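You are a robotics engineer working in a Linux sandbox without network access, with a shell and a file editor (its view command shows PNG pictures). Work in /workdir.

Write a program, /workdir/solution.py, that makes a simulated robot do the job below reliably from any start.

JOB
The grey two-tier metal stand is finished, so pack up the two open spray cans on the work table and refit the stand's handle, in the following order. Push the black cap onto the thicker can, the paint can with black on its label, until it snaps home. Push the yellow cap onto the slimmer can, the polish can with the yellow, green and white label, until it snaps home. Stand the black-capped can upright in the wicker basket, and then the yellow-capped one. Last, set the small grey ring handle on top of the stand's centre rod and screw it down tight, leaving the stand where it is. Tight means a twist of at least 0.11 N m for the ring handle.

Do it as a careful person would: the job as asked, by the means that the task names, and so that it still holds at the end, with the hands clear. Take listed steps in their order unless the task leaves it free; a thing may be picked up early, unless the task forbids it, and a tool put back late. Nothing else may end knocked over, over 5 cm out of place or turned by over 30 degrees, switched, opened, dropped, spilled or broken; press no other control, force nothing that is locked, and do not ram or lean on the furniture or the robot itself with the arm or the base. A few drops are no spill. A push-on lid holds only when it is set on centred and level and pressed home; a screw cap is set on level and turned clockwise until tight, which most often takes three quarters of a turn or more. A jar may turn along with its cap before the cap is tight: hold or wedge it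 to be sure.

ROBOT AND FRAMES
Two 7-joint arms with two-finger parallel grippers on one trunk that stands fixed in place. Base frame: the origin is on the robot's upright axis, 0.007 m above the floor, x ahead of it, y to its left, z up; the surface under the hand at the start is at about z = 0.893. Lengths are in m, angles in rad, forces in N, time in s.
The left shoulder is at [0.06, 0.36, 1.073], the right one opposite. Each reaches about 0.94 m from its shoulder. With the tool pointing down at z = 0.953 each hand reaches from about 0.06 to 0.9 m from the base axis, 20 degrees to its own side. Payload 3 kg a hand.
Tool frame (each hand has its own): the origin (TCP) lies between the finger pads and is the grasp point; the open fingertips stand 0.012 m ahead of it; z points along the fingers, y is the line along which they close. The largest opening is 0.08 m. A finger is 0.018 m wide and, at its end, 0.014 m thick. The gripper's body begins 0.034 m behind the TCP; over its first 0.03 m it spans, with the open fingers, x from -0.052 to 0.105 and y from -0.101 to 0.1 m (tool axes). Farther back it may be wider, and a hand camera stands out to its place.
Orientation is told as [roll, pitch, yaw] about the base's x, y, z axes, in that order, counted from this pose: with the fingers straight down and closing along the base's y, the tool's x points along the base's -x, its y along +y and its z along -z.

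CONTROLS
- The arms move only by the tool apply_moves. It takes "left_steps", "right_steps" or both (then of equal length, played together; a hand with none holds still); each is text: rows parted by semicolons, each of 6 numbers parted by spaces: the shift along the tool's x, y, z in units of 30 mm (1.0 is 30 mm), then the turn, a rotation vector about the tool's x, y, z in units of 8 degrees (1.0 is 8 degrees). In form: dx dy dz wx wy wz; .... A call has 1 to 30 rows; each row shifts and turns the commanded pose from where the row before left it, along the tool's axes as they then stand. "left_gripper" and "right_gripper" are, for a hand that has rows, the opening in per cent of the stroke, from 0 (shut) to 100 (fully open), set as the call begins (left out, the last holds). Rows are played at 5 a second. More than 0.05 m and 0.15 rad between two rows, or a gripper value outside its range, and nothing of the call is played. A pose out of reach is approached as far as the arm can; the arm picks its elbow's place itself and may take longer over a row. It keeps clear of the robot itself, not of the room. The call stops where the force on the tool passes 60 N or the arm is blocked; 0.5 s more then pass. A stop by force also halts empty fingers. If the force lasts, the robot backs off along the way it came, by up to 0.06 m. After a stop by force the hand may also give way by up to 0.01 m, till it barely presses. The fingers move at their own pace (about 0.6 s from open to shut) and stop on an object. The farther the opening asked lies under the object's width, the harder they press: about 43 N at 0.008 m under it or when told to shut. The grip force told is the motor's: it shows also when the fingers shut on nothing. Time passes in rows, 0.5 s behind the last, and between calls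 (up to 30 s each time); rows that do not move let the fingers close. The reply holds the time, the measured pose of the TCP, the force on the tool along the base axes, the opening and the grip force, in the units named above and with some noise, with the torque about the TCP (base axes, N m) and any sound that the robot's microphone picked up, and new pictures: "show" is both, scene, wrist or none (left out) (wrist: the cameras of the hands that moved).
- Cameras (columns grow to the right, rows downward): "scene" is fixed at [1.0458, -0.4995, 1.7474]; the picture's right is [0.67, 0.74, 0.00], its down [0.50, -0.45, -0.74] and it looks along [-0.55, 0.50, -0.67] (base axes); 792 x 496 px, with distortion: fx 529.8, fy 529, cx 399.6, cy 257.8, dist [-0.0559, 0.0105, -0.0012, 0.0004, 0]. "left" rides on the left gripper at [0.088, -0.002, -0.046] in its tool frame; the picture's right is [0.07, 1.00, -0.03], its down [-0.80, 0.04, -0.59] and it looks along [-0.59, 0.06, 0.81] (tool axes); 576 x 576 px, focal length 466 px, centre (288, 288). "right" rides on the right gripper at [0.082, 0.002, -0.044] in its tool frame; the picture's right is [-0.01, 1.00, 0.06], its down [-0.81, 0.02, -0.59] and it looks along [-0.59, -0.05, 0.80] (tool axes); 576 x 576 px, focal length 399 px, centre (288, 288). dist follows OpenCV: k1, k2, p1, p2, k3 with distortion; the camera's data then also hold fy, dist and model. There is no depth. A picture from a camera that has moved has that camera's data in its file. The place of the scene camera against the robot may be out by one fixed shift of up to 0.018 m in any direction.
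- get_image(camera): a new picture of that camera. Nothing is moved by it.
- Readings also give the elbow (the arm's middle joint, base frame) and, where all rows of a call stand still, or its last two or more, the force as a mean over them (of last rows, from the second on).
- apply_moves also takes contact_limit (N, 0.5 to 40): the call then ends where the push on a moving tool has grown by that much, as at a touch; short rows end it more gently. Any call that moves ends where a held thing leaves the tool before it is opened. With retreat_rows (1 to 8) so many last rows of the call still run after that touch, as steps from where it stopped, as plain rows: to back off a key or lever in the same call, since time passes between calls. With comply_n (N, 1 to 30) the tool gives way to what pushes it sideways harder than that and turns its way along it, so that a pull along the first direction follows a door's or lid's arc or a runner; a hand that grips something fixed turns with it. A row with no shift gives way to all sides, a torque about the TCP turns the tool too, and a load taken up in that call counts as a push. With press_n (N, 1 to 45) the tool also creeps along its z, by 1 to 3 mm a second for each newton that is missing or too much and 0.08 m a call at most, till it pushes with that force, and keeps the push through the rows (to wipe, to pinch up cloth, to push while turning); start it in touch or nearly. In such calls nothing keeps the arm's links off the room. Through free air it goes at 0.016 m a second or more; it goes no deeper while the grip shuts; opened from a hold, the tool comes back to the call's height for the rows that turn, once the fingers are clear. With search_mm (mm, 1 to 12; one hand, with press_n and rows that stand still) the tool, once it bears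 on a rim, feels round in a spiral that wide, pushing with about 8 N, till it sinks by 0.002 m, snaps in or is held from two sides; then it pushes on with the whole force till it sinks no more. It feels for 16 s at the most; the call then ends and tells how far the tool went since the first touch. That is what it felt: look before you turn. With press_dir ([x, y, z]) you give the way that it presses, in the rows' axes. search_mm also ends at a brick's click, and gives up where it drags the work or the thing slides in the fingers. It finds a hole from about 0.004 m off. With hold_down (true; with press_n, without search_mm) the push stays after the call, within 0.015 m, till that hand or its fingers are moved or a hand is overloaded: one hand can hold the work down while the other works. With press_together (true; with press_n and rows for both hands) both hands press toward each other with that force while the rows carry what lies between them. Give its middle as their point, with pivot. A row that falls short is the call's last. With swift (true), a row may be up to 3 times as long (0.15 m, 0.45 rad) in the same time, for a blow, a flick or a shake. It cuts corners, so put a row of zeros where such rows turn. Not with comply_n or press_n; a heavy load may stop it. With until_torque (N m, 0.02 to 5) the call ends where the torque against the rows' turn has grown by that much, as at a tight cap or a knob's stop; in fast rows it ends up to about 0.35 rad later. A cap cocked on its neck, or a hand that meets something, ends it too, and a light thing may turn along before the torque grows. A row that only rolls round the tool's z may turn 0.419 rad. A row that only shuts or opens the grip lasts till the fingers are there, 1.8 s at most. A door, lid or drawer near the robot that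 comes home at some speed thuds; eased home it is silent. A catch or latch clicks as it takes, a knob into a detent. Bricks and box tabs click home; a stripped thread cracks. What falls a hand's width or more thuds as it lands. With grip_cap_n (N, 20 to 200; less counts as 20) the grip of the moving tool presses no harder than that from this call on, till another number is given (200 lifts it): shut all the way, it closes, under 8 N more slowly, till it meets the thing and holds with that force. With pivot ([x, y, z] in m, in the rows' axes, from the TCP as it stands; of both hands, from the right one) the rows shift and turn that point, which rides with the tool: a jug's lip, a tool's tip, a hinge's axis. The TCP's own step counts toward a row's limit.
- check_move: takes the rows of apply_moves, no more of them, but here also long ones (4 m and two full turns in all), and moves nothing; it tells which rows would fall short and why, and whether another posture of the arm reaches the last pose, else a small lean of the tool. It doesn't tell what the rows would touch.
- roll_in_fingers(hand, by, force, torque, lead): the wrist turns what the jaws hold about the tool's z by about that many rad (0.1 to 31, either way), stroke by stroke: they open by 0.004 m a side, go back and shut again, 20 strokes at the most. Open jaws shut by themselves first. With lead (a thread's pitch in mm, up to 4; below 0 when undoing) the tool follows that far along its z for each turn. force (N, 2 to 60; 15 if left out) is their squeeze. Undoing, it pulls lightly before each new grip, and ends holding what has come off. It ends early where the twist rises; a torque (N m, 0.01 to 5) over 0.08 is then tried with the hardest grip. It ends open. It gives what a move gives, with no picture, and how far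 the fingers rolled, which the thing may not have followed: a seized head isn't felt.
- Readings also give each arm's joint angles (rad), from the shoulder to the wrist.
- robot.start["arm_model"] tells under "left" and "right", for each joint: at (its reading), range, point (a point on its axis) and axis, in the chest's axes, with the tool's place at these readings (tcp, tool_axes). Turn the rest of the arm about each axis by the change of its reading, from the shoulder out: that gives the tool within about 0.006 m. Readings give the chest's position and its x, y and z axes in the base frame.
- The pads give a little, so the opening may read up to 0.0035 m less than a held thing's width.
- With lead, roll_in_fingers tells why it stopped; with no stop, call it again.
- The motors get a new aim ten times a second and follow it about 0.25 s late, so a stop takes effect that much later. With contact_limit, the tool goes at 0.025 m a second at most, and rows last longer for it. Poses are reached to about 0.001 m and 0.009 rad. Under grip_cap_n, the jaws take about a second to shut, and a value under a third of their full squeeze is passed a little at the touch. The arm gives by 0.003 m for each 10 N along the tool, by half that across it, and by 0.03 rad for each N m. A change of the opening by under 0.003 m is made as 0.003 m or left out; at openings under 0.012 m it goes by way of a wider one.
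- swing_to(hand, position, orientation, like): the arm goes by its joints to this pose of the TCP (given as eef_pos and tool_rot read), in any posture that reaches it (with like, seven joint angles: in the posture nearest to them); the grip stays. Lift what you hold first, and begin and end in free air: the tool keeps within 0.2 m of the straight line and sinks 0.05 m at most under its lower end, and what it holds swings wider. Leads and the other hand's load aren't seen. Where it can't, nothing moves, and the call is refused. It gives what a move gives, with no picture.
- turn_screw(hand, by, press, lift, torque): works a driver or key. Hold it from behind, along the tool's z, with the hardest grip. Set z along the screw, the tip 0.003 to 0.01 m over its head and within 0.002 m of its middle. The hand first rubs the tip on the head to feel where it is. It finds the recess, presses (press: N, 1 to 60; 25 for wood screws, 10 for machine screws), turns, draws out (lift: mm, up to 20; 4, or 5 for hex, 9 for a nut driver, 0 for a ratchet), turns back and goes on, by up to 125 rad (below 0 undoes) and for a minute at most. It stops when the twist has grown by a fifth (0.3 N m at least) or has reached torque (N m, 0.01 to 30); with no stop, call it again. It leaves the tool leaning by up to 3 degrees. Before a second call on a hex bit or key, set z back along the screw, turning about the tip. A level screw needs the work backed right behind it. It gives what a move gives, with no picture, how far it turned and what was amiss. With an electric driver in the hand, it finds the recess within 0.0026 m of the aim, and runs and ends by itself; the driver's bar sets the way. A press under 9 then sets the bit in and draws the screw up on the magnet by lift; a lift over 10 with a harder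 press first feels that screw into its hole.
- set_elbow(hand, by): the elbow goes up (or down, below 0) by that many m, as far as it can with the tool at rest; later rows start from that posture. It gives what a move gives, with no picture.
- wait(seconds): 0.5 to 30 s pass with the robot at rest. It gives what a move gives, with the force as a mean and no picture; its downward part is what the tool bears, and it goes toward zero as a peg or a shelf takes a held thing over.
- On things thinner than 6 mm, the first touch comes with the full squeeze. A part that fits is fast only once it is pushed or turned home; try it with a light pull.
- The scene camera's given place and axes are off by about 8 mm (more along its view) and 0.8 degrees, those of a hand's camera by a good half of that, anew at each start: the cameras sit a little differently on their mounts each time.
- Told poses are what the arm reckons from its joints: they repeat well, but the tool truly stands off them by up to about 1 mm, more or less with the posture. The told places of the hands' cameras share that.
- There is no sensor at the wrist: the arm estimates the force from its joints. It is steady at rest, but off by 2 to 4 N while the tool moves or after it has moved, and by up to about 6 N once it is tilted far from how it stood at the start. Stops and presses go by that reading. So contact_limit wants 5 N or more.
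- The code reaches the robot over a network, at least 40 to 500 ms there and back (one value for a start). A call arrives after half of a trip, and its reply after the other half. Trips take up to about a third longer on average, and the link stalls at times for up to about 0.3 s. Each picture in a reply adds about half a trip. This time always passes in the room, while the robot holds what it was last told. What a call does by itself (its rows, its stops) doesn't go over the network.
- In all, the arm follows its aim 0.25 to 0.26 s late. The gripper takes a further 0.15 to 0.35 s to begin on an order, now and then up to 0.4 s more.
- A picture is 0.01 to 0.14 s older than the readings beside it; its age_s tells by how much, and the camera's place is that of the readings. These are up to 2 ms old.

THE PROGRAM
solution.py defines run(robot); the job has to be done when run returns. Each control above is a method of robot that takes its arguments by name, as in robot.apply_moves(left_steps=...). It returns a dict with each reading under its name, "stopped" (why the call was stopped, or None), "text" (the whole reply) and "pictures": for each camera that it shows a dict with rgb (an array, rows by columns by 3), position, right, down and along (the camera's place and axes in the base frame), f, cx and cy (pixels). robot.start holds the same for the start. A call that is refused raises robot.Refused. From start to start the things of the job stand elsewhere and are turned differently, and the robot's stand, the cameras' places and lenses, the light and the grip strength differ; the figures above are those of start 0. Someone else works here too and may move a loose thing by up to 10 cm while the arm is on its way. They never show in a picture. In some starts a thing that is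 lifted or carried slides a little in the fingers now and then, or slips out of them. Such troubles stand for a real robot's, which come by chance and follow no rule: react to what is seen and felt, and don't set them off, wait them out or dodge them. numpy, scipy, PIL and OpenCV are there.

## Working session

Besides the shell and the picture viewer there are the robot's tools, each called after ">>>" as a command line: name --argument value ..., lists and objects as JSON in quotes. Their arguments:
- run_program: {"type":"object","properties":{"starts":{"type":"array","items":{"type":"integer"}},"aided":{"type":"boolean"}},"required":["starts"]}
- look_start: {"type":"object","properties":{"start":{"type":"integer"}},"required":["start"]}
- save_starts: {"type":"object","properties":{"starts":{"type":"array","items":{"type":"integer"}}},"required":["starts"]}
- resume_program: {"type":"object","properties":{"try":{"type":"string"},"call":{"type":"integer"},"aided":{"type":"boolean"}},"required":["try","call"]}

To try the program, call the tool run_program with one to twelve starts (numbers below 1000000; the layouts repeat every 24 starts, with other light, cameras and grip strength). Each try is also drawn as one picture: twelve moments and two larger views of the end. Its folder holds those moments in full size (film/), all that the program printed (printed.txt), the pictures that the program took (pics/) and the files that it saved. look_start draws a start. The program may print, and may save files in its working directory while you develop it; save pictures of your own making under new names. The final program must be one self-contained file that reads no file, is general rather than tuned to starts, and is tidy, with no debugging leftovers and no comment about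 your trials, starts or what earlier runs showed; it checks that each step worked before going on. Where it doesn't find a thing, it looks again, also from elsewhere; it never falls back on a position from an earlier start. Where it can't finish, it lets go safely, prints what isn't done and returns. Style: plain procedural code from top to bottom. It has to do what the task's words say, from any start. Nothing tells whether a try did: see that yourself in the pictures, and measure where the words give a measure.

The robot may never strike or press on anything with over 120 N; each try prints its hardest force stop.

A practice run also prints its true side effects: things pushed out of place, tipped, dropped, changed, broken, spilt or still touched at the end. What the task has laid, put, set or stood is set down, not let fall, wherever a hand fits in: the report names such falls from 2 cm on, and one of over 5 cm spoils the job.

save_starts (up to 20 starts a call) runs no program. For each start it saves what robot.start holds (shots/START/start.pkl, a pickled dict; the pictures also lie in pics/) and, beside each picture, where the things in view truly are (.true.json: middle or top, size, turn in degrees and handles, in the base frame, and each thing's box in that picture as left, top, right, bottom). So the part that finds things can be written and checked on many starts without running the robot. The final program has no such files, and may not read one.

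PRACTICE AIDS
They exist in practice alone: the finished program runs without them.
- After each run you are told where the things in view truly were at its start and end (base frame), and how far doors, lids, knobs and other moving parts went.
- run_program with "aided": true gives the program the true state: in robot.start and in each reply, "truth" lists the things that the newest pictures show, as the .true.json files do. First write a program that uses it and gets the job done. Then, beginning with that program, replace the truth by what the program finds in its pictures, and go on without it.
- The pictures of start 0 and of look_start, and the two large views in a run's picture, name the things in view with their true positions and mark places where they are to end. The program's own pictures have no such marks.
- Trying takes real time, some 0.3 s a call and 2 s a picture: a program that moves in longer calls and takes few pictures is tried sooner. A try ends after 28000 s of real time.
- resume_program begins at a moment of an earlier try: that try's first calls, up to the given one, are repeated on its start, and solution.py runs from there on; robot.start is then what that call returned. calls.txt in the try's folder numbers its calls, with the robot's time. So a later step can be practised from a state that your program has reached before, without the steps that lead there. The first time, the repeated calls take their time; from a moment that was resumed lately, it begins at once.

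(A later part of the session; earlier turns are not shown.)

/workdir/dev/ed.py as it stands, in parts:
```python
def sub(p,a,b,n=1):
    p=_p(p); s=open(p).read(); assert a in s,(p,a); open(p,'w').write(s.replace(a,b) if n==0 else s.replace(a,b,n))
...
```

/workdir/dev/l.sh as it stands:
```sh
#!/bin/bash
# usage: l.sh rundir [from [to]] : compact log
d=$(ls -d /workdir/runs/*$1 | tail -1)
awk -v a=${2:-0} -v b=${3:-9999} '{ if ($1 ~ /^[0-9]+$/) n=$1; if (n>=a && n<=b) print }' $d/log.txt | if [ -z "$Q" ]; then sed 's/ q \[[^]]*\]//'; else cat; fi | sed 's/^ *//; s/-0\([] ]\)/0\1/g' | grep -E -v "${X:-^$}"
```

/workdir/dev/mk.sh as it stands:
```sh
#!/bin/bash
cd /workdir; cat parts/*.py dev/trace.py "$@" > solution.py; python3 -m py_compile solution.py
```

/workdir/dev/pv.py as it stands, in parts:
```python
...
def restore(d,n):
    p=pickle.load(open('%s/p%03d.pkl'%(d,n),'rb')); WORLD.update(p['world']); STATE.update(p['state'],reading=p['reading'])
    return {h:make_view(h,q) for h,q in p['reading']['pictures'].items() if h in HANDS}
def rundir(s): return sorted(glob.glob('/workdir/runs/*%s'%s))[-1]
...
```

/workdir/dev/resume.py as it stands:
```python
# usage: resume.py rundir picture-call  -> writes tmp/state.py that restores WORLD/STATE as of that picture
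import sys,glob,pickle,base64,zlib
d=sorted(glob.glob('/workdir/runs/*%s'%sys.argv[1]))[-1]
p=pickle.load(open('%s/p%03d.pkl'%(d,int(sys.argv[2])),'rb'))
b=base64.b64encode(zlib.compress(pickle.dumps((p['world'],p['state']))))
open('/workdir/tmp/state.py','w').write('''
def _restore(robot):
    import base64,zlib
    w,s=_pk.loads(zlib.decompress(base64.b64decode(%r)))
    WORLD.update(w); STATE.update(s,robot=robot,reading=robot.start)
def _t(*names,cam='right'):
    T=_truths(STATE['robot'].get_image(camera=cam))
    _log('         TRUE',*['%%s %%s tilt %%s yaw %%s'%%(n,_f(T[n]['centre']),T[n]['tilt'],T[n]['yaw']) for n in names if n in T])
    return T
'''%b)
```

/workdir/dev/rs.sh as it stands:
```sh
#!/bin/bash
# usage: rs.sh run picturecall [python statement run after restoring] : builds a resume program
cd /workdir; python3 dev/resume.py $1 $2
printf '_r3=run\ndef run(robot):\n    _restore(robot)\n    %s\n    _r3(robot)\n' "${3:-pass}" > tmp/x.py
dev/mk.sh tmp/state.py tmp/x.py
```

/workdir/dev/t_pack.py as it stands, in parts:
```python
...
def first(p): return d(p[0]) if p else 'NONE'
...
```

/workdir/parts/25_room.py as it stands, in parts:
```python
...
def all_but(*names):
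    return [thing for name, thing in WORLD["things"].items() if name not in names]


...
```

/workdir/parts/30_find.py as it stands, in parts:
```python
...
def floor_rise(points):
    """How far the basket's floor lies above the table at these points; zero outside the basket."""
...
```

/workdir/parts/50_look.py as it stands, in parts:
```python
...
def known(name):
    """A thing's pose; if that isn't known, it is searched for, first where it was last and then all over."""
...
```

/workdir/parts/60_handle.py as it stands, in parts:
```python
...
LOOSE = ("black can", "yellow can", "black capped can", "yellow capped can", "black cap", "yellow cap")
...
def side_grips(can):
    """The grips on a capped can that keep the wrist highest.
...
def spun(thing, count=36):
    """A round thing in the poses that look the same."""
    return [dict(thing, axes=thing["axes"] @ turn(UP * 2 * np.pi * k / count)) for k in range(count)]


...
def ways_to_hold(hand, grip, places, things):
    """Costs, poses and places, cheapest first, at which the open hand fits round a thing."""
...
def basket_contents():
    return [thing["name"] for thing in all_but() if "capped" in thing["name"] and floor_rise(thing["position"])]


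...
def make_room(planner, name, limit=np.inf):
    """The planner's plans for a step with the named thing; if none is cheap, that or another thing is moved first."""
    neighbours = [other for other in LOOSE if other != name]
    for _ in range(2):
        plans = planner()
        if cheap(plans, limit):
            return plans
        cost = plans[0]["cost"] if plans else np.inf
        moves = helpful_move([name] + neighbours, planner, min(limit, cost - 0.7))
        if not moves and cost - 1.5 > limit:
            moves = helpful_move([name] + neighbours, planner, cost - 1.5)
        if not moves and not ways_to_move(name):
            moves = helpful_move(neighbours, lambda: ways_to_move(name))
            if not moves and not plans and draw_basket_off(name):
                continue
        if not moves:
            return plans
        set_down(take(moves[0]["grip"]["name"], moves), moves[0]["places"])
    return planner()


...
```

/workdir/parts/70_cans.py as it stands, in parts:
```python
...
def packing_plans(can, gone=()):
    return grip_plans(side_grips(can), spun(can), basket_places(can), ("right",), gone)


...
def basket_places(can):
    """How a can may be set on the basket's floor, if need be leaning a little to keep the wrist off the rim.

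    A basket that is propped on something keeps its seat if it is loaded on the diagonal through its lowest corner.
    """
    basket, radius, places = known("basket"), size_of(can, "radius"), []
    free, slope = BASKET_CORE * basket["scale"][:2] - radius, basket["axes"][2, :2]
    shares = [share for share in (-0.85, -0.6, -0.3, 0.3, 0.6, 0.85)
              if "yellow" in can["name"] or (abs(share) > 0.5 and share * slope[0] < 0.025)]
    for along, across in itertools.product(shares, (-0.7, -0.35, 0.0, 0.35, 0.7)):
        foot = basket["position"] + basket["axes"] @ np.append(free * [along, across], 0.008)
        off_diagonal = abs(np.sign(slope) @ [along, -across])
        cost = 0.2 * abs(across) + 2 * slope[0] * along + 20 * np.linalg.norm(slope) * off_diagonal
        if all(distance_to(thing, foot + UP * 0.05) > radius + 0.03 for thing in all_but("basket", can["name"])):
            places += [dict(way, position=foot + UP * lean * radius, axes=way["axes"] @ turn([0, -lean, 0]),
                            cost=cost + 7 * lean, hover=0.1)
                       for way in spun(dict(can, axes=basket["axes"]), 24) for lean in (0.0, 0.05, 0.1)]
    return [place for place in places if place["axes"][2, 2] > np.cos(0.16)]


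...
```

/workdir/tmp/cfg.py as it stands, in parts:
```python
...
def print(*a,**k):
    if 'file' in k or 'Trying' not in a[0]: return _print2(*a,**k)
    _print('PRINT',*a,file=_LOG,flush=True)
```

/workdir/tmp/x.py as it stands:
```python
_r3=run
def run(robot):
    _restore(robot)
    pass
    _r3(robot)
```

View /workdir/runs/065_start228/film.png

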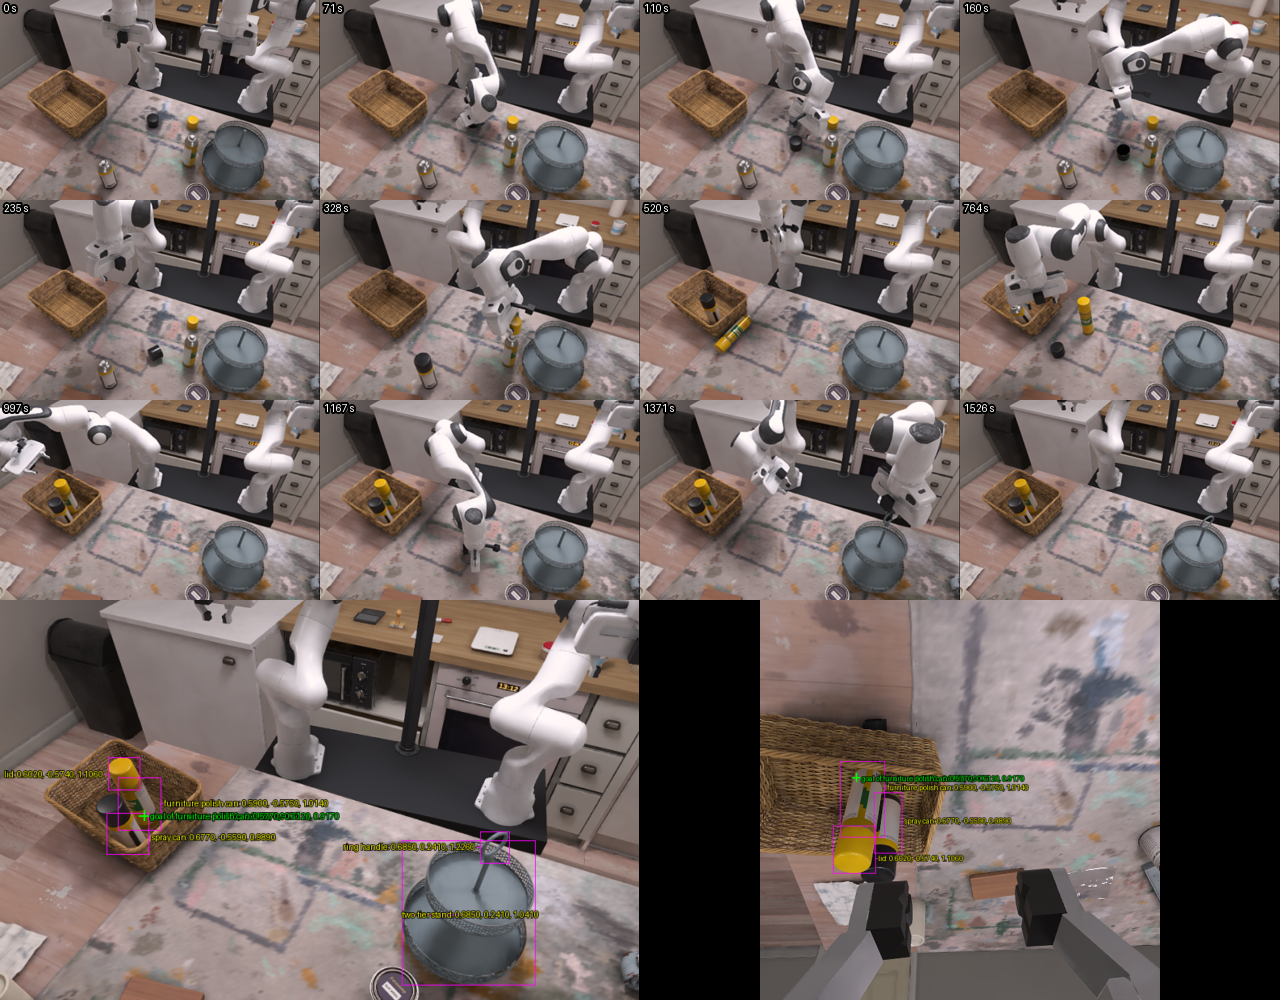

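```bash
cd /workdir; dev/l.sh 065_start228 | cut -c1-170 | tail -n +150 | grep -v "look<\|go<go_by\|raise_elbow\|check_posture" | head -130
```

```text
148 t893 touch_down<snap_cap<cap_can r [698 -570 1104] [10 0 73] F [2 -2 0] Tz0.06 w0.0 STOP 8 (right hand): touch
149 t896 press<snap_cap<cap_can r [698 -569 1103] [9 0 73] F [1 -2 26] Tz0.04 w0.0 heard: snap
150 t898 snap_cap<cap_can r [698 -569 1132] [9 0 74] F [0 -2 -1] Tz0.02 w0.0
151 t900 set_fingers<snap_cap<cap_can r [698 -570 1132] [9 0 73] F [0 -2 -1] Tz0.02 w79.6
remember: basket [576 -611 907] m1.00 s1.006  
remember: black capped can [667 -559 904] m0.80 s0.949  
take yellow capped can r c2.8 t-72 r c3.1 t-72
remember: yellow capped can [604 -257 891] m0.91 s0.995  
172 t953 go<take<take r [652 -310 1054] [-1 72 -48] F [4 -4 -3] Tz-0.02 w79.6
173 t956 take<take<set_in_basket r [607 -261 1033] [1 72 -46] F [2 -2 -3] Tz-0.03 w79.6
174 t958 set_fingers<take<take r [607 -260 1033] [1 72 -47] F [1 -2 -2] Tz-0.03 w57.2
175 t960 go<take<take r [603 -261 1046] [-1 72 -48] F [2 -4 -6] Tz-0.19 w57.2
measure_load: [-133.4 0.0 48.4] sup 0 | yellow capped can [566 -576 1020] m-1.00 s0.995  
181 t980 touch_down<set_in_basket<pack_can r [590 -581 1071] [-27 70 -116] F [2 -4 -5] Tz0.35 w57.2
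182 t983 touch_down<set_in_basket<pack_can r [590 -581 1060] [-27 70 -116] F [2 -4 -2] Tz0.35 w57.2 STOP 9 (right hand): touch
183 t984 check_load<touch_down<set_in_basket r [590 -581 1060] [-27 70 -116] F [3 -4 -2] Tz0.36 w57.2
remember: yellow capped can [567 -577 920] m-1.00 s0.995  
184 t986 set_fingers<let_go<set_in_basket r [590 -581 1060] [-27 70 -116] F [2 -4 -2] Tz0.34 w79.9
185 t987 let_go<set_in_basket<pack_can r [590 -600 1066] [-27 70 -116] F [3 0 -2] Tz0.24 w79.9
186 t989 let_go<set_in_basket<pack_can r [593 -657 1084] [-27 70 -116] F [2 -4 -1] Tz0.32 w79.9
remember: yellow capped can [567 -576 919] m-1.00 s0.995  
187 t991 rise<set_in_basket<pack_can r [592 -657 1204] [-27 70 -116] F [3 -3 -2] Tz0.41 w79.9
remember: basket [576 -612 907] m1.00 s1.000  
remember: black capped can [667 -558 904] m0.83 s0.949  
remember: yellow capped can [578 -575 916] m0.85 s0.995  
take ring r c0.9 t0 r c0.9 t-0
remember: ring [502 147 897] m0.91 s1.000  
206 t1039 go<take<take r [509 123 974] [0 0 15] F [0 -1 -2] Tz0.11 w24.1
207 t1042 take<take<lay_ring_ready r [509 123 904] [0 0 15] F [2 -2 0] Tz0.20 w24.1
208 t1043 set_fingers<take<take r [509 123 904] [0 0 15] F [2 -2 1] Tz0.19 w6.8
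209 t1045 go<take<take r [506 120 918] [0 0 15] F [0 -3 -2] Tz0.03 w6.8
212 t1052 touch_down<set_down<lay_ring_ready r [457 159 916] [0 0 143] F [-1 -2 -1] Tz0.16 w6.8
213 t1054 touch_down<set_down<lay_ring_ready r [457 159 904] [0 0 143] F [1 0 1] Tz0.15 w6.8 STOP 9 (right hand): touch
214 t1055 check_load<touch_down<set_down r [457 159 904] [0 0 143] F [1 0 1] Tz0.13 w6.8
remember: ring [442 140 896] m-1.00 s1.000  
215 t1056 set_fingers<let_go<set_down r [458 159 904] [0 0 143] F [0 -2 -1] Tz0.12 w23.8
216 t1058 let_go<set_down<lay_ring_ready r [457 159 924] [0 0 142] F [-2 -3 -2] Tz0.06 w23.8
217 t1060 let_go<set_down<lay_ring_ready r [457 159 984] [0 0 142] F [1 0 -4] Tz0.04 w23.8
remember: ring [442 140 897] m-1.00 s1.000  
remember: ring [443 141 897] m0.90 s1.000  
take ring r c0.5 t0
219 t1062 set_fingers<take<take r [457 159 984] [0 0 143] F [1 -2 -3] Tz0.03 w79.9
remember: ring [442 141 897] m0.91 s1.000  
224 t1069 go<take<take r [429 106 974] [0 0 68] F [-1 -4 0] Tz0.10 w36.0
225 t1073 take<take<set_ring_on r [428 107 905] [0 0 68] F [1 -3 -1] Tz0.11 w36.0
226 t1074 set_fingers<take<take r [428 107 905] [0 0 68] F [1 -2 -1] Tz0.11 w14.8
227 t1075 go<take<take r [426 102 918] [0 0 68] F [0 -3 -2] Tz-0.02 w14.8
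230 t1080 set_fingers<hand_over<set_ring_on l [340 413 1391] [0 0 0] F [1 0 -3] Tz-0.12 w40.0
236 t1097 go<hand_over<set_ring_on l [552 17 1181] [50 0 -180] F [2 2 -4] Tz-0.19 w40.0
measure_ring: [-38.4 -0.0 8.0] sup [0.75 0.71] | ring [552 -66 1112] m-1.00 s1.000  (1.7s)
238 t1101 go<hand_over<set_ring_on l [551 -20 1149] [50 0 -180] F [0 0 -4] Tz0.05 w40.0
239 t1103 go<hand_over<set_ring_on l [552 -51 1125] [50 0 -180] F [2 0 -4] Tz-0.04 w40.0
240 t1104 set_fingers<hand_over<set_ring_on l [552 -51 1125] [50 0 -180] F [2 0 -4] Tz-0.08 w5.4
241 t1106 set_fingers<let_go<hand_over r [553 -100 1090] [1 -45 90] F [3 -4 -2] Tz0.25 w35.6
242 t1107 let_go<hand_over<set_ring_on r [552 -114 1104] [1 -45 90] F [0 -1 -3] Tz0.19 w35.6
243 t1109 let_go<hand_over<set_ring_on r [553 -170 1161] [0 -45 90] F [2 -1 -1] Tz0.26 w35.6
measure_ring: [-0.6 -0.0 22.3] sup [0.67 0.76] | ring [552 -68 1111] m-1.00 s1.000  
248 t1115 set_fingers<check_load<go l [574 46 1196] [50 0 -180] F [0 -1 -4] Tz-0.06 w40.0
PRINT Trying again, since the ring slipped out of the fingers.
249 t1117 rise<look_round<known r [553 -170 1221] [0 -45 90] F [1 -3 0] Tz0.19 w35.6
remember: ring [723 -115 897] m0.86 s1.000  
take ring r c0.8 t0
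264 t1154 set_fingers<take<take r [341 -415 1391] [0 0 0] F [0 -3 -1] Tz0.03 w79.6
remember: ring [723 -115 897] m0.89 s1.000  
269 t1162 go<take<take r [711 -79 974] [0 0 -71] F [2 -1 -2] Tz0.10 w35.6
270 t1166 take<take<set_ring_on r [710 -78 904] [0 0 -71] F [2 -1 -1] Tz0.17 w35.6
271 t1167 set_fingers<take<take r [710 -79 904] [0 0 -71] F [2 -1 -1] Tz0.17 w14.8
272 t1168 go<take<take r [708 -82 918] [0 0 -71] F [1 -4 -3] Tz0.00 w14.8
277 t1181 set_fingers<hand_over<set_ring_on l [338 414 1390] [0 0 0] F [0 -1 -3] Tz-0.05 w40.0
284 t1199 set_fingers<check_load<go r [550 -101 1090] [0 -45 90] F [1 -2 1] Tz0.13 w36.0
PRINT Trying again, since the ring slipped out of the fingers.
285 t1201 rise<look_round<known l [550 60 1221] [50 0 -180] F [0 1 -4] Tz0.04 w40.0
286 t1204 rise<look_round<known r [550 -102 1221] [0 -45 90] F [0 -2 0] Tz0.09 w36.0
317 t1278 park<look_round<known r [340 -415 1392] [0 0 0] F [0 -1 -2] Tz0.05 w36.0
remember: ring [414 269 897] m0.90 s1.000  
take ring r c0.2 t0
329 t1306 set_fingers<take<take r [340 -416 1392] [0 0 0] F [2 -2 -1] Tz0.13 w79.9
remember: ring [413 269 897] m0.88 s1.000  
333 t1314 go<take<take r [383 245 974] [0 0 38] F [0 -3 0] Tz0.03 w36.0
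334 t1318 take<take<set_ring_on r [383 245 904] [0 0 38] F [-1 -3 0] Tz0.11 w36.0
335 t1319 set_fingers<take<take r [383 245 904] [0 0 38] F [-1 -3 0] Tz0.11 w14.8
336 t1321 go<take<take r [381 241 918] [0 0 38] F [1 -3 -2] Tz0.04 w14.8
340 t1327 set_fingers<hand_over<set_ring_on l [339 413 1392] [0 0 0] F [1 0 -1] Tz-0.04 w40.0
347 t1345 go<hand_over<set_ring_on l [551 18 1184] [50 0 -180] F [1 1 -6] Tz-0.09 w40.0
measure_ring: [-39.0 -0.0 6.8] sup [0.66 0.67] | ring [552 -67 1115] m-1.00 s1.000  (1.9s)
349 t1349 go<hand_over<set_ring_on l [551 -21 1154] [50 0 -180] F [0 2 -3] Tz-0.03 w40.0
350 t1352 go<hand_over<set_ring_on l [551 -51 1128] [50 0 -180] F [1 1 -4] Tz0.02 w40.0
351 t1353 set_fingers<hand_over<set_ring_on l [551 -51 1128] [50 0 -180] F [1 1 -4] Tz0.10 w5.4
352 t1354 set_fingers<let_go<hand_over r [552 -99 1093] [0 -45 90] F [3 -3 -1] Tz0.26 w35.6
353 t1356 let_go<hand_over<set_ring_on r [552 -113 1106] [0 -45 90] F [4 -3 -2] Tz0.24 w35.6
354 t1358 let_go<hand_over<set_ring_on r [552 -170 1163] [0 -45 90] F [5 -3 -1] Tz0.33 w35.6
measure_ring: [0.2 0.0 21.7] sup [0.66 0.8 ] | ring [551 -67 1114] m-1.00 s1.000  
remember: stand [686 246 891] m0.93 s1.000  
measure_ring: [1.1 0.0 21.8] sup [0.48 0.66] | ring [686 246 1259] m-1.00 s1.000  
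362 t1377 go<start_thread<set_ring_on l [688 243 1266] [0 4 -46] F [0 -1 -1] Tz-0.14 w5.0
363 t1379 touch_down<start_thread<set_ring_on l [688 244 1255] [0 3 -46] F [-2 1 -4] Tz-0.10 w5.4 STOP 7 (left hand): touch
364 t1380 check_load<touch_down<start_thread l [688 244 1255] [0 4 -46] F [-3 1 -3] Tz-0.10 w5.4
365 t1382 press<start_thread<set_ring_on l [687 244 1255] [0 3 -46] F [2 1 11] Tz-0.13 w5.4
366 t1385 press<start_thread<set_ring_on l [686 244 1255] [0 3 -121] F [4 0 11] Tz-0.13 w5.4
367 t1387 press<start_thread<set_ring_on l [686 244 1255] [0 4 -121] F [2 2 1] Tz-0.10 w5.4
368 t1388 thread_holds<start_thread<set_ring_on l [686 244 1255] [0 4 -121] F [2 2 1] Tz-0.10 w5.4
370 t1390 thread_holds<start_thread<set_ring_on l [686 243 1255] [0 4 -121] F [2 -1 -12] Tz-0.09 w5.4
372 t1394 thread_holds<start_thread<set_ring_on l [686 244 1271] [0 4 -121] F [1 -1 -16] Tz-0.01 w5.0
374 t1397 thread_holds<start_thread<set_ring_on l [686 244 1256] [0 3 -121] F [1 -2 -13] Tz-0.05 w5.0
thread_holds: True 
remember: ring [687 246 1234] m-1.00 s1.000  
375 t1399 set_fingers<start_thread<set_ring_on l [685 244 1255] [0 3 -121] F [2 -1 -2] Tz-0.06 w79.9
376 t1402 screw_ring l [687 244 1234] [0 0 -30] F [1 0 -2] Tz-0.09 w79.9
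377 t1404 touch_down<screw_ring l [687 244 1228] [0 0 -30] F [1 -1 -2] Tz-0.14 w79.9 STOP 7 (left hand): touch
378 t1406 set_fingers<screw_ring l [686 243 1227] [0 0 -30] F [-1 -1 -2] Tz-0.12 w54.7
379 t1408 press<screw_by<screw_ring l [686 243 1227] [0 0 -30] F [7 -2 42] Tz-0.12 w54.7
380 t1412 press<screw_by<screw_ring l [685 243 1228] [1 0 -121] F [10 -5 44] Tz0.00 w54.7
381 t1415 press<screw_by<screw_ring l [686 244 1228] [1 0 -120] F [4 -4 2] Tz-0.08 w54.7
382 t1417 set_fingers<screw_ring l [686 244 1227] [1 0 -120] F [2 0 -4] Tz-0.11 w79.9
383 t1422 screw_ring l [685 248 1234] [1 0 59] F [1 -2 -1] Tz0.04 w79.9
384 t1424 touch_down<screw_ring l [686 247 1227] [0 0 59] F [0 0 -3] Tz0.02 w79.9 STOP 6 (left hand): touch
385 t1426 set_fingers<screw_ring l [686 246 1228] [0 0 59] F [4 -2 -4] Tz0.05 w54.7
386 t1427 press<screw_by<screw_ring l [686 246 1228] [0 0 59] F [10 -4 41] Tz0.01 w54.7
387 t1434 press<screw_by<screw_ring l [684 240 1227] [1 0 -121] F [-1 -9 46] Tz-0.11 w54.7
388 t1436 press<screw_by<screw_ring l [686 242 1227] [0 -1 -121] F [-2 -4 1] Tz-0.08 w54.7
389 t1438 set_fingers<screw_ring l [686 241 1227] [1 0 -121] F [0 -2 -4] Tz-0.04 w79.9
390 t1444 screw_ring l [688 250 1233] [0 0 60] F [1 0 -3] Tz-0.13 w79.9
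391 t1446 touch_down<screw_ring l [687 248 1227] [0 0 60] F [0 0 -1] Tz-0.11 w79.9 STOP 7 (left hand): touch
392 t1447 set_fingers<screw_ring l [687 248 1227] [0 0 60] F [4 -3 0] Tz-0.09 w54.4
393 t1449 press<screw_by<screw_ring l [688 247 1227] [-1 0 60] F [13 -4 38] Tz-0.07 w54.4
394 t1456 press<screw_by<screw_ring l [684 239 1226] [0 0 -121] F [11 -8 41] Tz-0.24 w54.4
395 t1458 press<screw_by<screw_ring l [683 241 1227] [0 0 -121] F [2 -3 0] Tz-0.21 w54.4
396 t1460 set_fingers<screw_ring l [684 240 1226] [0 0 -121] F [1 -1 -1] Tz-0.24 w79.9
397 t1466 screw_ring l [687 248 1233] [0 -1 60] F [-1 -2 -3] Tz-0.02 w79.9
398 t1468 touch_down<screw_ring l [686 247 1226] [0 0 59] F [0 -2 -1] Tz0.04 w79.9 STOP 7 (left hand): touch
```

```bash
cd /workdir; sed -n 1,30p parts/70_cans.py; ls runs/065_start228 | head -30 | tr '\n' ' '; cd dev; cat > t_pk.py <<'E'
from t_pack import *
from pv import restore,rundir
dd=rundir('065_start228'); restore(dd,80); n='yellow capped can'; can=known(n); b=known('basket')
print(b['position'],b['axes'].round(2),b['scale'], known('black capped can')['position'])
print('black in basket', ((known('black capped can')['position']-b['position'])@b['axes']).round(3))
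P=packing_plans(can); print(len(P),first(P))
pl=basket_places(can); print(len(pl))
for g in side_grips(can):
    w=ways_to_hold('right',g,pl,all_but(n)); print(g['position'].round(3),len(w),[(round(c,1),((p['position']-b['position'])@b['axes']).round(2)[:2].tolist()) for c,a,p in w[:4]])
    w=ways_to_hold('right',g,pl,all_but(n,'black capped can')); print('  no black',len(w),[(round(c,1),((p['position']-b['position'])@b['axes']).round(2)[:2].tolist()) for c,a,p in w[:4]])
    w=ways_to_hold('right',g,spun(can),all_but(n)); print('  picks',len(w),[round(c,1) for c,a,p in w[:4]])
E
python t_pk.py
```

```text
# ---------------------------------------------------------------- the cans

def seated_cap(colour):
    """The cap as it sits on its can."""
    can = known(colour + " can")
    rise_to_seat = SHAPES[colour + " capped can"]["height"] - SHAPES[colour + " cap"]["height"]
    return dict(make_thing(colour + " cap", to_base(can, UP * rise_to_seat), can["axes"], can["scale"]), hover=0.07)


def capping_plans(colour):
    """Plans to bring the cap over its can; one that lies on its side is turned upright on the way."""
    cap = known(colour + " cap")
    tilts = (0, 15, 30, -30, -45, -60) if posture(cap) else (-105, -90, -75, -60, -45, 45, 60, 75, 90, 105)
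    return grip_plans(axis_grips(cap, tilts, 0.45), spun(cap), spun(seated_cap(colour)), met=(colour + " can",))


def packing_plans(can, gone=()):
    return grip_plans(side_grips(can), spun(can), basket_places(can), ("right",), gone)


def plans_ahead(colour):
    """The plans for packing a can that has no cap yet, provided that it is easy to cap where it stands."""
    plans, can = capping_plans(colour), dict(known(colour + " can"), name=colour + " capped can")
    if not cheap(plans, 2.2):
        return []
    gone = (colour + " can", "black cap", "yellow cap", "black capped can")
    return plans if floor_rise(can["position"]) else packing_plans(can, gone)


def fetch_cap(colour):
calls.txt film film.png log.txt p003.pkl p007.pkl p010.pkl p024.pkl p038.pkl p042.pkl p045.pkl p050.pkl p053.pkl p066.pkl p069.pkl p073.pkl p076.pkl p080.pkl p097.pkl p100.pkl p103.pkl p106.pkl p109.pkl p112.pkl p115.pkl p118.pkl p121.pkl p125.pkl p135.pkl p143.pkl [ 0.5729 -0.6084  0.907 ] [[ 0.29 -0.94  0.16]
 [ 0.96  0.28 -0.05]
 [-0.    0.17  0.99]] [0.9534 1.0361 1.0109] [ 0.663  -0.5646  0.9039]
black in basket [ 0.068 -0.073  0.01 ]
0 NONE
396
[-0.133  0.     0.048] 0 []
  no black 49 [(np.float64(1.4), [-0.03, 0.02]), (np.float64(1.6), [-0.03, 0.02]), (np.float64(1.7), [-0.06, 0.04]), (np.float64(1.8), [-0.09, 0.04])]
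  picks 14 [np.float64(0.5), np.float64(0.5), np.float64(0.6), np.float64(0.6)]
[-0.143  0.     0.051] 0 []
  no black 54 [(np.float64(1.2), [-0.03, 0.02]), (np.float64(1.5), [-0.06, 0.04]), (np.float64(1.5), [-0.03, 0.02]), (np.float64(1.6), [-0.09, 0.04])]
  picks 17 [np.float64(0.5), np.float64(0.5), np.float64(0.6), np.float64(0.6)]
[-0.147  0.     0.053] 0 []
  no black 53 [(np.float64(1.2), [-0.03, 0.02]), (np.float64(1.4), [-0.06, 0.04]), (np.float64(1.5), [-0.03, 0.02]), (np.float64(1.6), [-0.09, 0.04])]
  picks 18 [np.float64(0.5), np.float64(0.5), np.float64(0.6), np.float64(0.6)]
```

```bash
cd /workdir/dev; cat > e_.py <<'E'
from ed import *
sub(60,'''    neighbours = [other for other in LOOSE if other != name]
''','''    packed = [] if floor_rise(known(name)["position"]) else basket_contents()
    neighbours = [other for other in LOOSE if other not in packed + [name]]
''')
sub(70,'''place["axes"][2, 2] > np.cos(0.16)]''','''place["axes"][2, 2] > min(np.cos(0.16), basket["axes"][2, 2] - 0.001)]''')
E
python e_.py; python t_pk.py | head -4; cat packall.sh; cd ..; grep -n "make_room(" parts/*.py; cat parts/90_job.py; sed -n 30,100p parts/70_cans.py
```

```text
[ 0.5729 -0.6084  0.907 ] [[ 0.29 -0.94  0.16]
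 [ 0.96  0.28 -0.05]
 [-0.    0.17  0.99]] [0.9534 1.0361 1.0109] [ 0.663  -0.5646  0.9039]
black in basket [ 0.068 -0.073  0.01 ]
#!/bin/bash
cd /workdir/dev; (python3 t_pack.py "range(12)" > ../tmp/a.txt &  python3 t_pack.py "range(36,48)" > ../tmp/b.txt; wait); cat ../tmp/a.txt ../tmp/b.txt | sed 's/->\[[^]]*\] //g; s/| hub.*meet/| meet/; s/ \+/ /g; s/.cap:. c[0-9.]* t[-0-9]* //g'
parts/60_handle.py:348:def make_room(planner, name, limit=np.inf):
parts/60_handle.py:389:        plans = make_room(lambda: righting_plans(name), name, 4.0)
parts/70_cans.py:34:    make_room(lambda: plans_ahead(colour), colour + " can", 3.8)
parts/70_cans.py:35:    plans = make_room(lambda: capping_plans(colour), colour + " cap")
parts/70_cans.py:150:    take(name, make_room(lambda: packing_plans(known(name)), name, 4.8))
# ---------------------------------------------------------------- the job

def put_aside(hand):
    """Set what the hand holds on a free spot of the table."""
    if thing_balls(held_thing(hand))[:, 2].min() < WORLD["table"] + slack(hand):
        rise(hand, 0.025)
    load = held_thing(hand)
    spots = free_spots(dict(load, position=np.append(load["position"][:2], WORLD["table"])), count=3)
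    if load["name"] == "ring":
        flat = [flat_ring(spot, angle) for spot in spots for angle in np.arange(0, 6.2, np.pi / 8)]
        on_hub = [dict(ring, position=ring["position"] + UP * 0.04, axes=ring["axes"] @ turn([0, 1.3, 0]), cost=3.0)
                  for ring in flat]
        set_down(hand, flat + on_hub)
    else:
        otherwise = [dict(place, cost=place["cost"] + 3) for lean in (np.pi / 2, np.arccos(0.9999 * load["axes"][2, 2]))
                     for place in sum(resting_places(load, spots, lean, 18), []) if lean > 0.3]
        set_down(hand, upright_places(load, spots) + otherwise)


def let_go_safely():
    """Set down what the hands still hold, if need be right where they are, and bring them clear."""
    for hand in HANDS:
        for step in (put_aside, lower_and_let_go, park):
            if hand in STATE["held"] or step is park:
                try:
                    step(hand)
                except (RuntimeError, LookupError, STATE["robot"].Refused) as trouble:
                    print("While clearing the %s hand: %s." % (hand, trouble))


# The parts of the job in their order: name, what it asks, and the step that does it with its arguments.
JOB = [("look", "find the things on the table", first_look),
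       ("black cap", "push the black cap onto the paint can", cap_can, "black"),
       ("yellow cap", "push the yellow cap onto the polish can", cap_can, "yellow"),
       ("black can", "stand the black-capped can in the basket", pack_can, "black"),
       ("yellow can", "stand the yellow-capped can in the basket", pack_can, "yellow"),
       ("ring", "set the ring handle on the stand's rod", set_ring_on),
       ("tight", "screw the ring handle down tight", screw_ring)]


def parts_left():
    return [part for part in JOB if part[0] not in STATE["done"]]


def clear_hands(part):
    """Put aside what the hands hold. A cap or the pinched ring that this part needs is kept for two more tries."""
    for hand, load in list(STATE["held"].items()):
        load["kept"] = load.get("kept", 0) + 1
        needed = load["name"] == part and (part.endswith("cap") or load["opening"] == PINCH_OPENING)
        if load["kept"] > 5:
            lower_and_let_go(hand)
        elif load["kept"] > 2 or not needed:
            put_aside(hand)


def run(robot):
    STATE.update(robot=robot, reading=robot.start)
    STATE["model"] = {hand: {key: np.array(value) for key, value in robot.start["arm_model"][hand].items()}
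                      for hand in HANDS}
    tries = []
    while parts_left() and tries.count(parts_left()[0]) < 16:
        tries.append(parts_left()[0])
        name, _, step, *arguments = tries[-1]
        try:
            clear_hands(name)
            step(*arguments)
        except (RuntimeError, robot.Refused) as trouble:
            print("Trying again, since %s." % trouble)
        except (LookupError, ValueError) as trouble:
            print("Giving up, since %s." % trouble)
            break
    let_go_safely()
    for part in parts_left():
        print("Not done: %s." % part[1])
def fetch_cap(colour):
    """Take the cap, first bringing its can or something in the way to a better place if need be; gives the hand."""
    turn_up(colour + " can")
    turn_up(colour + " cap", 0)
    make_room(lambda: plans_ahead(colour), colour + " can", 3.8)
    plans = make_room(lambda: capping_plans(colour), colour + " cap")
    if not plans:
        lose(colour + " can")
    return take(colour + " cap", plans)


def set_cap_on(colour):
    """Set the cap loosely on its can."""
    hand = holder(colour + " cap") or fetch_cap(colour)
    hover(hand, spun(seated_cap(colour)), colour + " can")
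    views = watch(hand, seated_cap(colour)["position"], (0.3, 0.38, 0.46, 0.56), (0.3, 0.6))
    measure_load(hand, views)
    confirm(colour + " can", views)
    at = tool_for(STATE["held"][hand], spun_like(seated_cap(colour), held_thing(hand)))
    go(hand, shifted(at, UP * 0.04), step=0.01)
    if not touch_down(hand, at, 0.007):
        rise(hand, 0.06)
        raise RuntimeError("the %s cap did not go onto its can" % colour)
    del STATE["held"][hand]
    let_go(hand)
    remember(dict(WORLD["things"].pop(colour + " can"), name=colour + " capped can"))
    confirm(colour + " capped can", look(hand))


def press(hand, force, rows, **options):
    return play({hand: rows}, press_n=force, press_dir=(-UP @ pose(hand)[1]).tolist(), **options)


def fingertip_grips(can):
    """How a capped can lies under shut fingers whose lowest edge rests on the middle of its cap."""
    alone, grips = make_thing(can["name"], np.zeros(3), scale=can["scale"]), []
    for tilt in np.radians((0, 15, 30, -30, -45, -60)):
        axes = oriented([0, -tilt, 0], 0.0)
        tip = np.array([0.007 * np.sign(tilt), 0, 0.012])
        grips.append(dict(in_frame(alone, (UP * size_of(can, "height") - axes @ tip, axes)), opening=0.0))
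    return grips


def snap_cap(colour):
    """Push on the cap with shut fingers till it snaps home."""
    turn_up(colour + " capped can")
    can = known(colour + " capped can")
    plans = [(cost + np.linalg.norm(pose(hand)[0] - at[0]), hand, at) for hand in HANDS for grip in fingertip_grips(can)
             for cost, at, _ in ways_to_hold(hand, grip, spun(can), all_but(can["name"]))[:3]]
    if not plans:
        raise RuntimeError("no hand can get at the %s cap" % colour)
    plans.sort(key=lambda plan: plan[0])
    hand = plans[0][1]
    ways = [at for _, side, at in plans if side == hand]
    if margins(hand, ways[:1], hand_balls(0.0), [])[0][0] < 0.06:
        park(other_hand(hand))
    set_fingers(hand, 0.0)
    at = ways[travel(hand, [[shifted(at, UP * 0.02), at] for at in ways])]
    touched = touch_down(hand, at, 0.01)
    for force in (25, 45):
        if touched and colour + " cap" not in STATE["done"]:
            press(hand, force, still(10))
    if touched and colour + " cap" not in STATE["done"]:
        move(hand, shifted(pose(hand), -UP * 0.002), step=0.0005)
    move(hand, shifted(pose(hand), UP * 0.045), step=0.005)
    set_fingers(hand, WIDE_OPEN)
    if colour + " cap" not in STATE["done"]:
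        lose(can["name"])
        raise RuntimeError("the %s cap did not snap home" % colour)
```

```bash
cd /workdir/dev; python t_pk.py | sed -n 5,7p | cut -c1-200; timeout 560 ./packall.sh | cut -c1-210
```

```text
9 r c2.7 t-72
1012
[-0.133  0.     0.048] 32 [(np.float64(1.9), [-0.03, 0.02]), (np.float64(2.2), [-0.03, 0.02]), (np.float64(2.2), [-0.06, 0.04]), (np.float64(2.4), [-0.09, 0.04])]
 0 bcan:r c2.4 t30 tw-0.4>-0.6 b0.9>0.8 | bcan:r c2.5 t-80 tw-1.4>-0.6 b1.5>2.2 | ycan:r c1.9 t-74 tw1.5>1.0 b1.1>2.0 | meet45 [ 0.55 -0.05 0.2 ] 20.6s
 1 bcan:l c4.3 t45 tw0.6>0.9 b0.7>0.9 | bcan:r c3.5 t-80 tw1.9>1.6 b1.1>1.0 | ycan:r c3.4 t-68 tw1.3>1.1 b1.1>1.3 | meet63 [ 0.55 -0.05 0.2 ] 11.0s
 2 bcan:r c3.0 t45 tw0.8>0.9 b0.8>0.9 ycan:r c1.8 t30 tw0.0>0.6 b0.8>0.9 | bcan:r c3.3 t-82 tw2.2>1.0 b0.8>1.9 | ycan:r c2.9 t-72 tw2.1>1.9 b0.6>0.8 | meet59 [ 0.55 -0.05 0.2 ] 25.3s
 3 bcan:r c3.7 t45 tw0.6>1.0 b0.6>1.0 | bcan:r c2.5 t-76 tw-0.8>-0.5 b2.1>2.1 | ycan:r c1.9 t-72 tw1.4>0.7 b1.3>2.1 | meet48 [ 0.55 -0.05 0.24] 19.2s
 4 bcan:r c2.5 t30 tw-0.4>-0.6 b0.9>1.0 | bcan:r c2.7 t-78 tw-1.2>-0.6 b1.8>2.1 | ycan:r c2.8 t-66 tw1.3>0.8 b0.8>1.9 | meet55 [ 0.55 -0.05 0.2 ] 18.9s
 5 | bcan:r c2.6 t-74 tw1.6>1.3 b1.1>1.3 | ycan:r c2.7 t-74 tw1.6>1.1 b0.8>1.5 | meet56 [ 0.55 -0.05 0.2 ] 4.4s
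 6 bcan:r c5.2 t-45 tw-0.8>-0.3 b0.8>1.8 | bcan:r c3.5 t-84 tw-0.6>0.5 b2.3>2.4 | ycan:r c2.6 t-74 tw1.4>0.8 b1.3>2.1 | meet38 [0.6 0. 0.2] 20.5s
 7 | bcan:r c3.8 t-80 tw1.6>1.9 b1.1>0.9 | ycan:r c2.4 t-70 tw1.2>0.5 b1.5>2.0 | meet26 [ 0.55 -0.1 0.28] 35.5s
 8 bcan:r c1.6 t-0 tw0.0>-0.0 b1.3>1.0 | bcan:r c3.0 t-74 tw0.4>1.1 b2.3>1.6 | ycan:r c3.1 t-72 tw1.5>1.1 b0.8>1.5 | meet63 [ 0.55 -0.05 0.2 ] 13.3s
 9 ycan:r c2.5 t-30 tw-0.0>-0.6 b0.9>0.9 | bcan:r c3.6 t-78 tw2.1>1.7 b0.8>0.9 | ycan:r c2.7 t-68 tw1.1>0.9 b1.7>1.7 | meet59 [ 0.55 -0.05 0.2 ] 17.1s
10 bcan:r c3.0 t-45 tw-0.5>-0.2 b0.7>2.0 ycan:r c5.5 t-82 tw-1.6>-1.3 b0.6>1.8 | bcan:r c2.8 t-82 tw-1.5>-0.8 b1.5>2.2 | ycan:r c2.0 t-74 tw-1.2>-1.2 b1.7>1.6 | meet57 [ 0.55 -0.05 0.2 ] 34.1s
11 ycan:l c3.4 t60 tw-0.9>-0.8 b0.6>1.6 | bcan:r c2.6 t-76 tw1.2>1.6 b1.7>1.0 | ycan:r c2.2 t-72 tw0.9>0.9 b2.0>1.9 | meet64 [ 0.55 -0.05 0.2 ] 15.7s
36 | bcan:r c3.4 t-76 tw1.5>1.8 b1.2>0.8 | ycan:r c2.4 t-72 tw1.3>0.7 b1.4>2.1 | meet52 [ 0.55 -0.1 0.2 ] 5.2s
37 | bcan:r c3.9 t-84 tw1.8>1.6 b0.7>1.1 | ycan:r c2.7 t-70 tw1.4>0.8 b1.2>1.9 | meet58 [ 0.55 -0.1 0.2 ] 25.6s
38 bcan:r c3.5 t45 tw0.1>1.0 b0.5>0.9 | bcan:r c3.4 t-78 tw1.2>1.3 b1.7>1.4 | ycan:r c2.8 t-72 tw1.5>1.0 b1.0>1.7 | meet50 [ 0.55 -0.15 0.2 ] 12.0s
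39 | bcan:r c3.1 t-78 tw1.1>0.6 b2.0>2.0 | ycan:r c2.4 t-74 tw1.6>0.7 b0.8>2.2 | meet32 [ 0.55 -0.05 0.28] 6.6s
40 bcan:r c3.1 t-30 tw-0.5>-0.5 b0.9>1.5 | bcan:r c3.8 t-78 tw-1.4>-0.6 b1.4>2.1 | ycan:r c2.8 t-70 tw-1.4>-0.8 b1.0>2.0 | meet48 [ 0.55 -0.1 0.2 ] 18.3s
41 bcan:r c3.0 t-82 tw-1.6>-0.9 b1.3>2.0 | bcan:r c3.0 t-82 tw-0.9>-0.6 b2.0>2.2 | ycan:r c2.7 t-68 tw-1.4>-0.8 b0.9>2.0 | meet50 [ 0.55 -0.1 0.2 ] 13.9s
42 | bcan:r c2.5 t-76 tw1.1>1.5 b1.8>1.1 | ycan:r c2.3 t-72 tw1.6>1.1 b0.8>1.6 | meet43 [ 0.55 -0.15 0.2 ] 5.3s
43 | bcan:r c3.6 t-78 tw1.5>0.7 b1.2>2.0 | ycan:r c1.9 t-72 tw-1.1>-0.6 b1.8>2.2 | meet41 [0.6 0. 0.2] 6.7s
44 | bcan:r c2.6 t-80 tw-1.5>-2.0 b1.3>1.0 | ycan:r c1.8 t-74 tw-1.0>-0.6 b2.0>2.1 | meet48 [ 0.55 -0.1 0.2 ] 6.9s
45 | bcan:r c3.0 t-78 tw-1.5>-0.6 b1.2>2.0 | ycan:r c1.8 t-66 tw-1.1>-0.6 b1.6>2.1 | meet42 [ 0.55 -0.15 0.2 ] 7.0s
46 bcan:r c1.7 t-0 tw-0.0>-0.0 b1.1>1.0 | bcan:r c2.6 t-74 tw1.0>0.6 b1.7>2.0 | ycan:r c1.9 t-72 tw1.2>0.7 b1.7>2.2 | meet48 [ 0.55 -0.1 0.2 ] 19.0s
47 | bcan:r c3.4 t-82 tw1.5>1.7 b1.4>1.1 | ycan:r c2.1 t-70 tw1.2>0.9 b1.5>1.9 | meet61 [ 0.55 -0.05 0.2 ] 4.4s
```

```bash
cd /workdir; python dev/lint.py; awk 'length>120{print FILENAME": "FNR}' parts/*.py; dev/rs.sh 064_start228 224
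```

```text
unused run
```

>>> resume_program --try "064_start228" --call 224

```text
start 228: the program ran to its end; ended at 853 s after 162 calls; force stops 0; side effects: wicker basket was pushed out of place; picture: runs/066_start228/film.png
truly, at the start (base frame, m): spray can middle [0.881, -0.223, 0.976], turned 12.0 degrees; furniture polish can middle [0.687, 0.069, 0.989], turned 179.0 degrees; wicker basket top [0.58, -0.586, 0.916], turned 73.0 degrees; two-tier stand middle [0.687, 0.245, 1.041], turned -9.0 degrees; lid middle [0.475, 0.039, 0.917], turned 97.0 degrees; lid middle [0.519, -0.158, 0.915], turned 50.0 degrees; ring handle middle [0.5, 0.151, 0.897], turned 31.0 degrees
truly, at the end (base frame, m): spray can middle [0.644, -0.624, 0.989], turned -23.0 degrees; furniture polish can middle [0.44, -0.242, 0.989], turned -161.0 degrees; wicker basket top [0.543, -0.66, 0.92], turned 75.0 degrees; two-tier stand middle [0.687, 0.245, 1.041], turned -9.0 degrees; lid middle [0.44, -0.242, 1.082], turned 116.0 degrees; plastic scraper middle [0.522, -0.614, 0.905], turned 82.0 degrees; wicker basket middle [0.554, -0.663, 0.975], turned 75.0 degrees; ring handle middle [0.5, 0.151, 0.897], turned 31.0 degrees
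Trying again, since the yellow capped can slipped out of the fingers.
Trying again, since the yellow capped can slipped out of the fingers.
Trying again, since the fingers did not close on the yellow capped can as they should.
Trying again, since the left hand finds no free way.
Trying again, since the left hand finds no free way.
Trying again, since the left hand finds no free way.
Trying again, since the left hand finds no free way.
Trying again, since the left hand finds no free way.
Trying again, since the left hand finds no free way.
Trying again, since the left hand finds no free way.
Trying again, since the left hand finds no free way.
Trying again, since the left hand finds no free way.
Trying again, since the left hand finds no free way.
Trying again, since the left hand finds no free way.
Trying again, since the left hand finds no free way.
Trying again, since the left hand finds no free way.
While clearing the left hand: the left hand finds no free way.
Not done: stand the yellow-capped can in the basket.
Not done: set the ring handle on the stand's rod.
Not done: screw the ring handle down tight.
```

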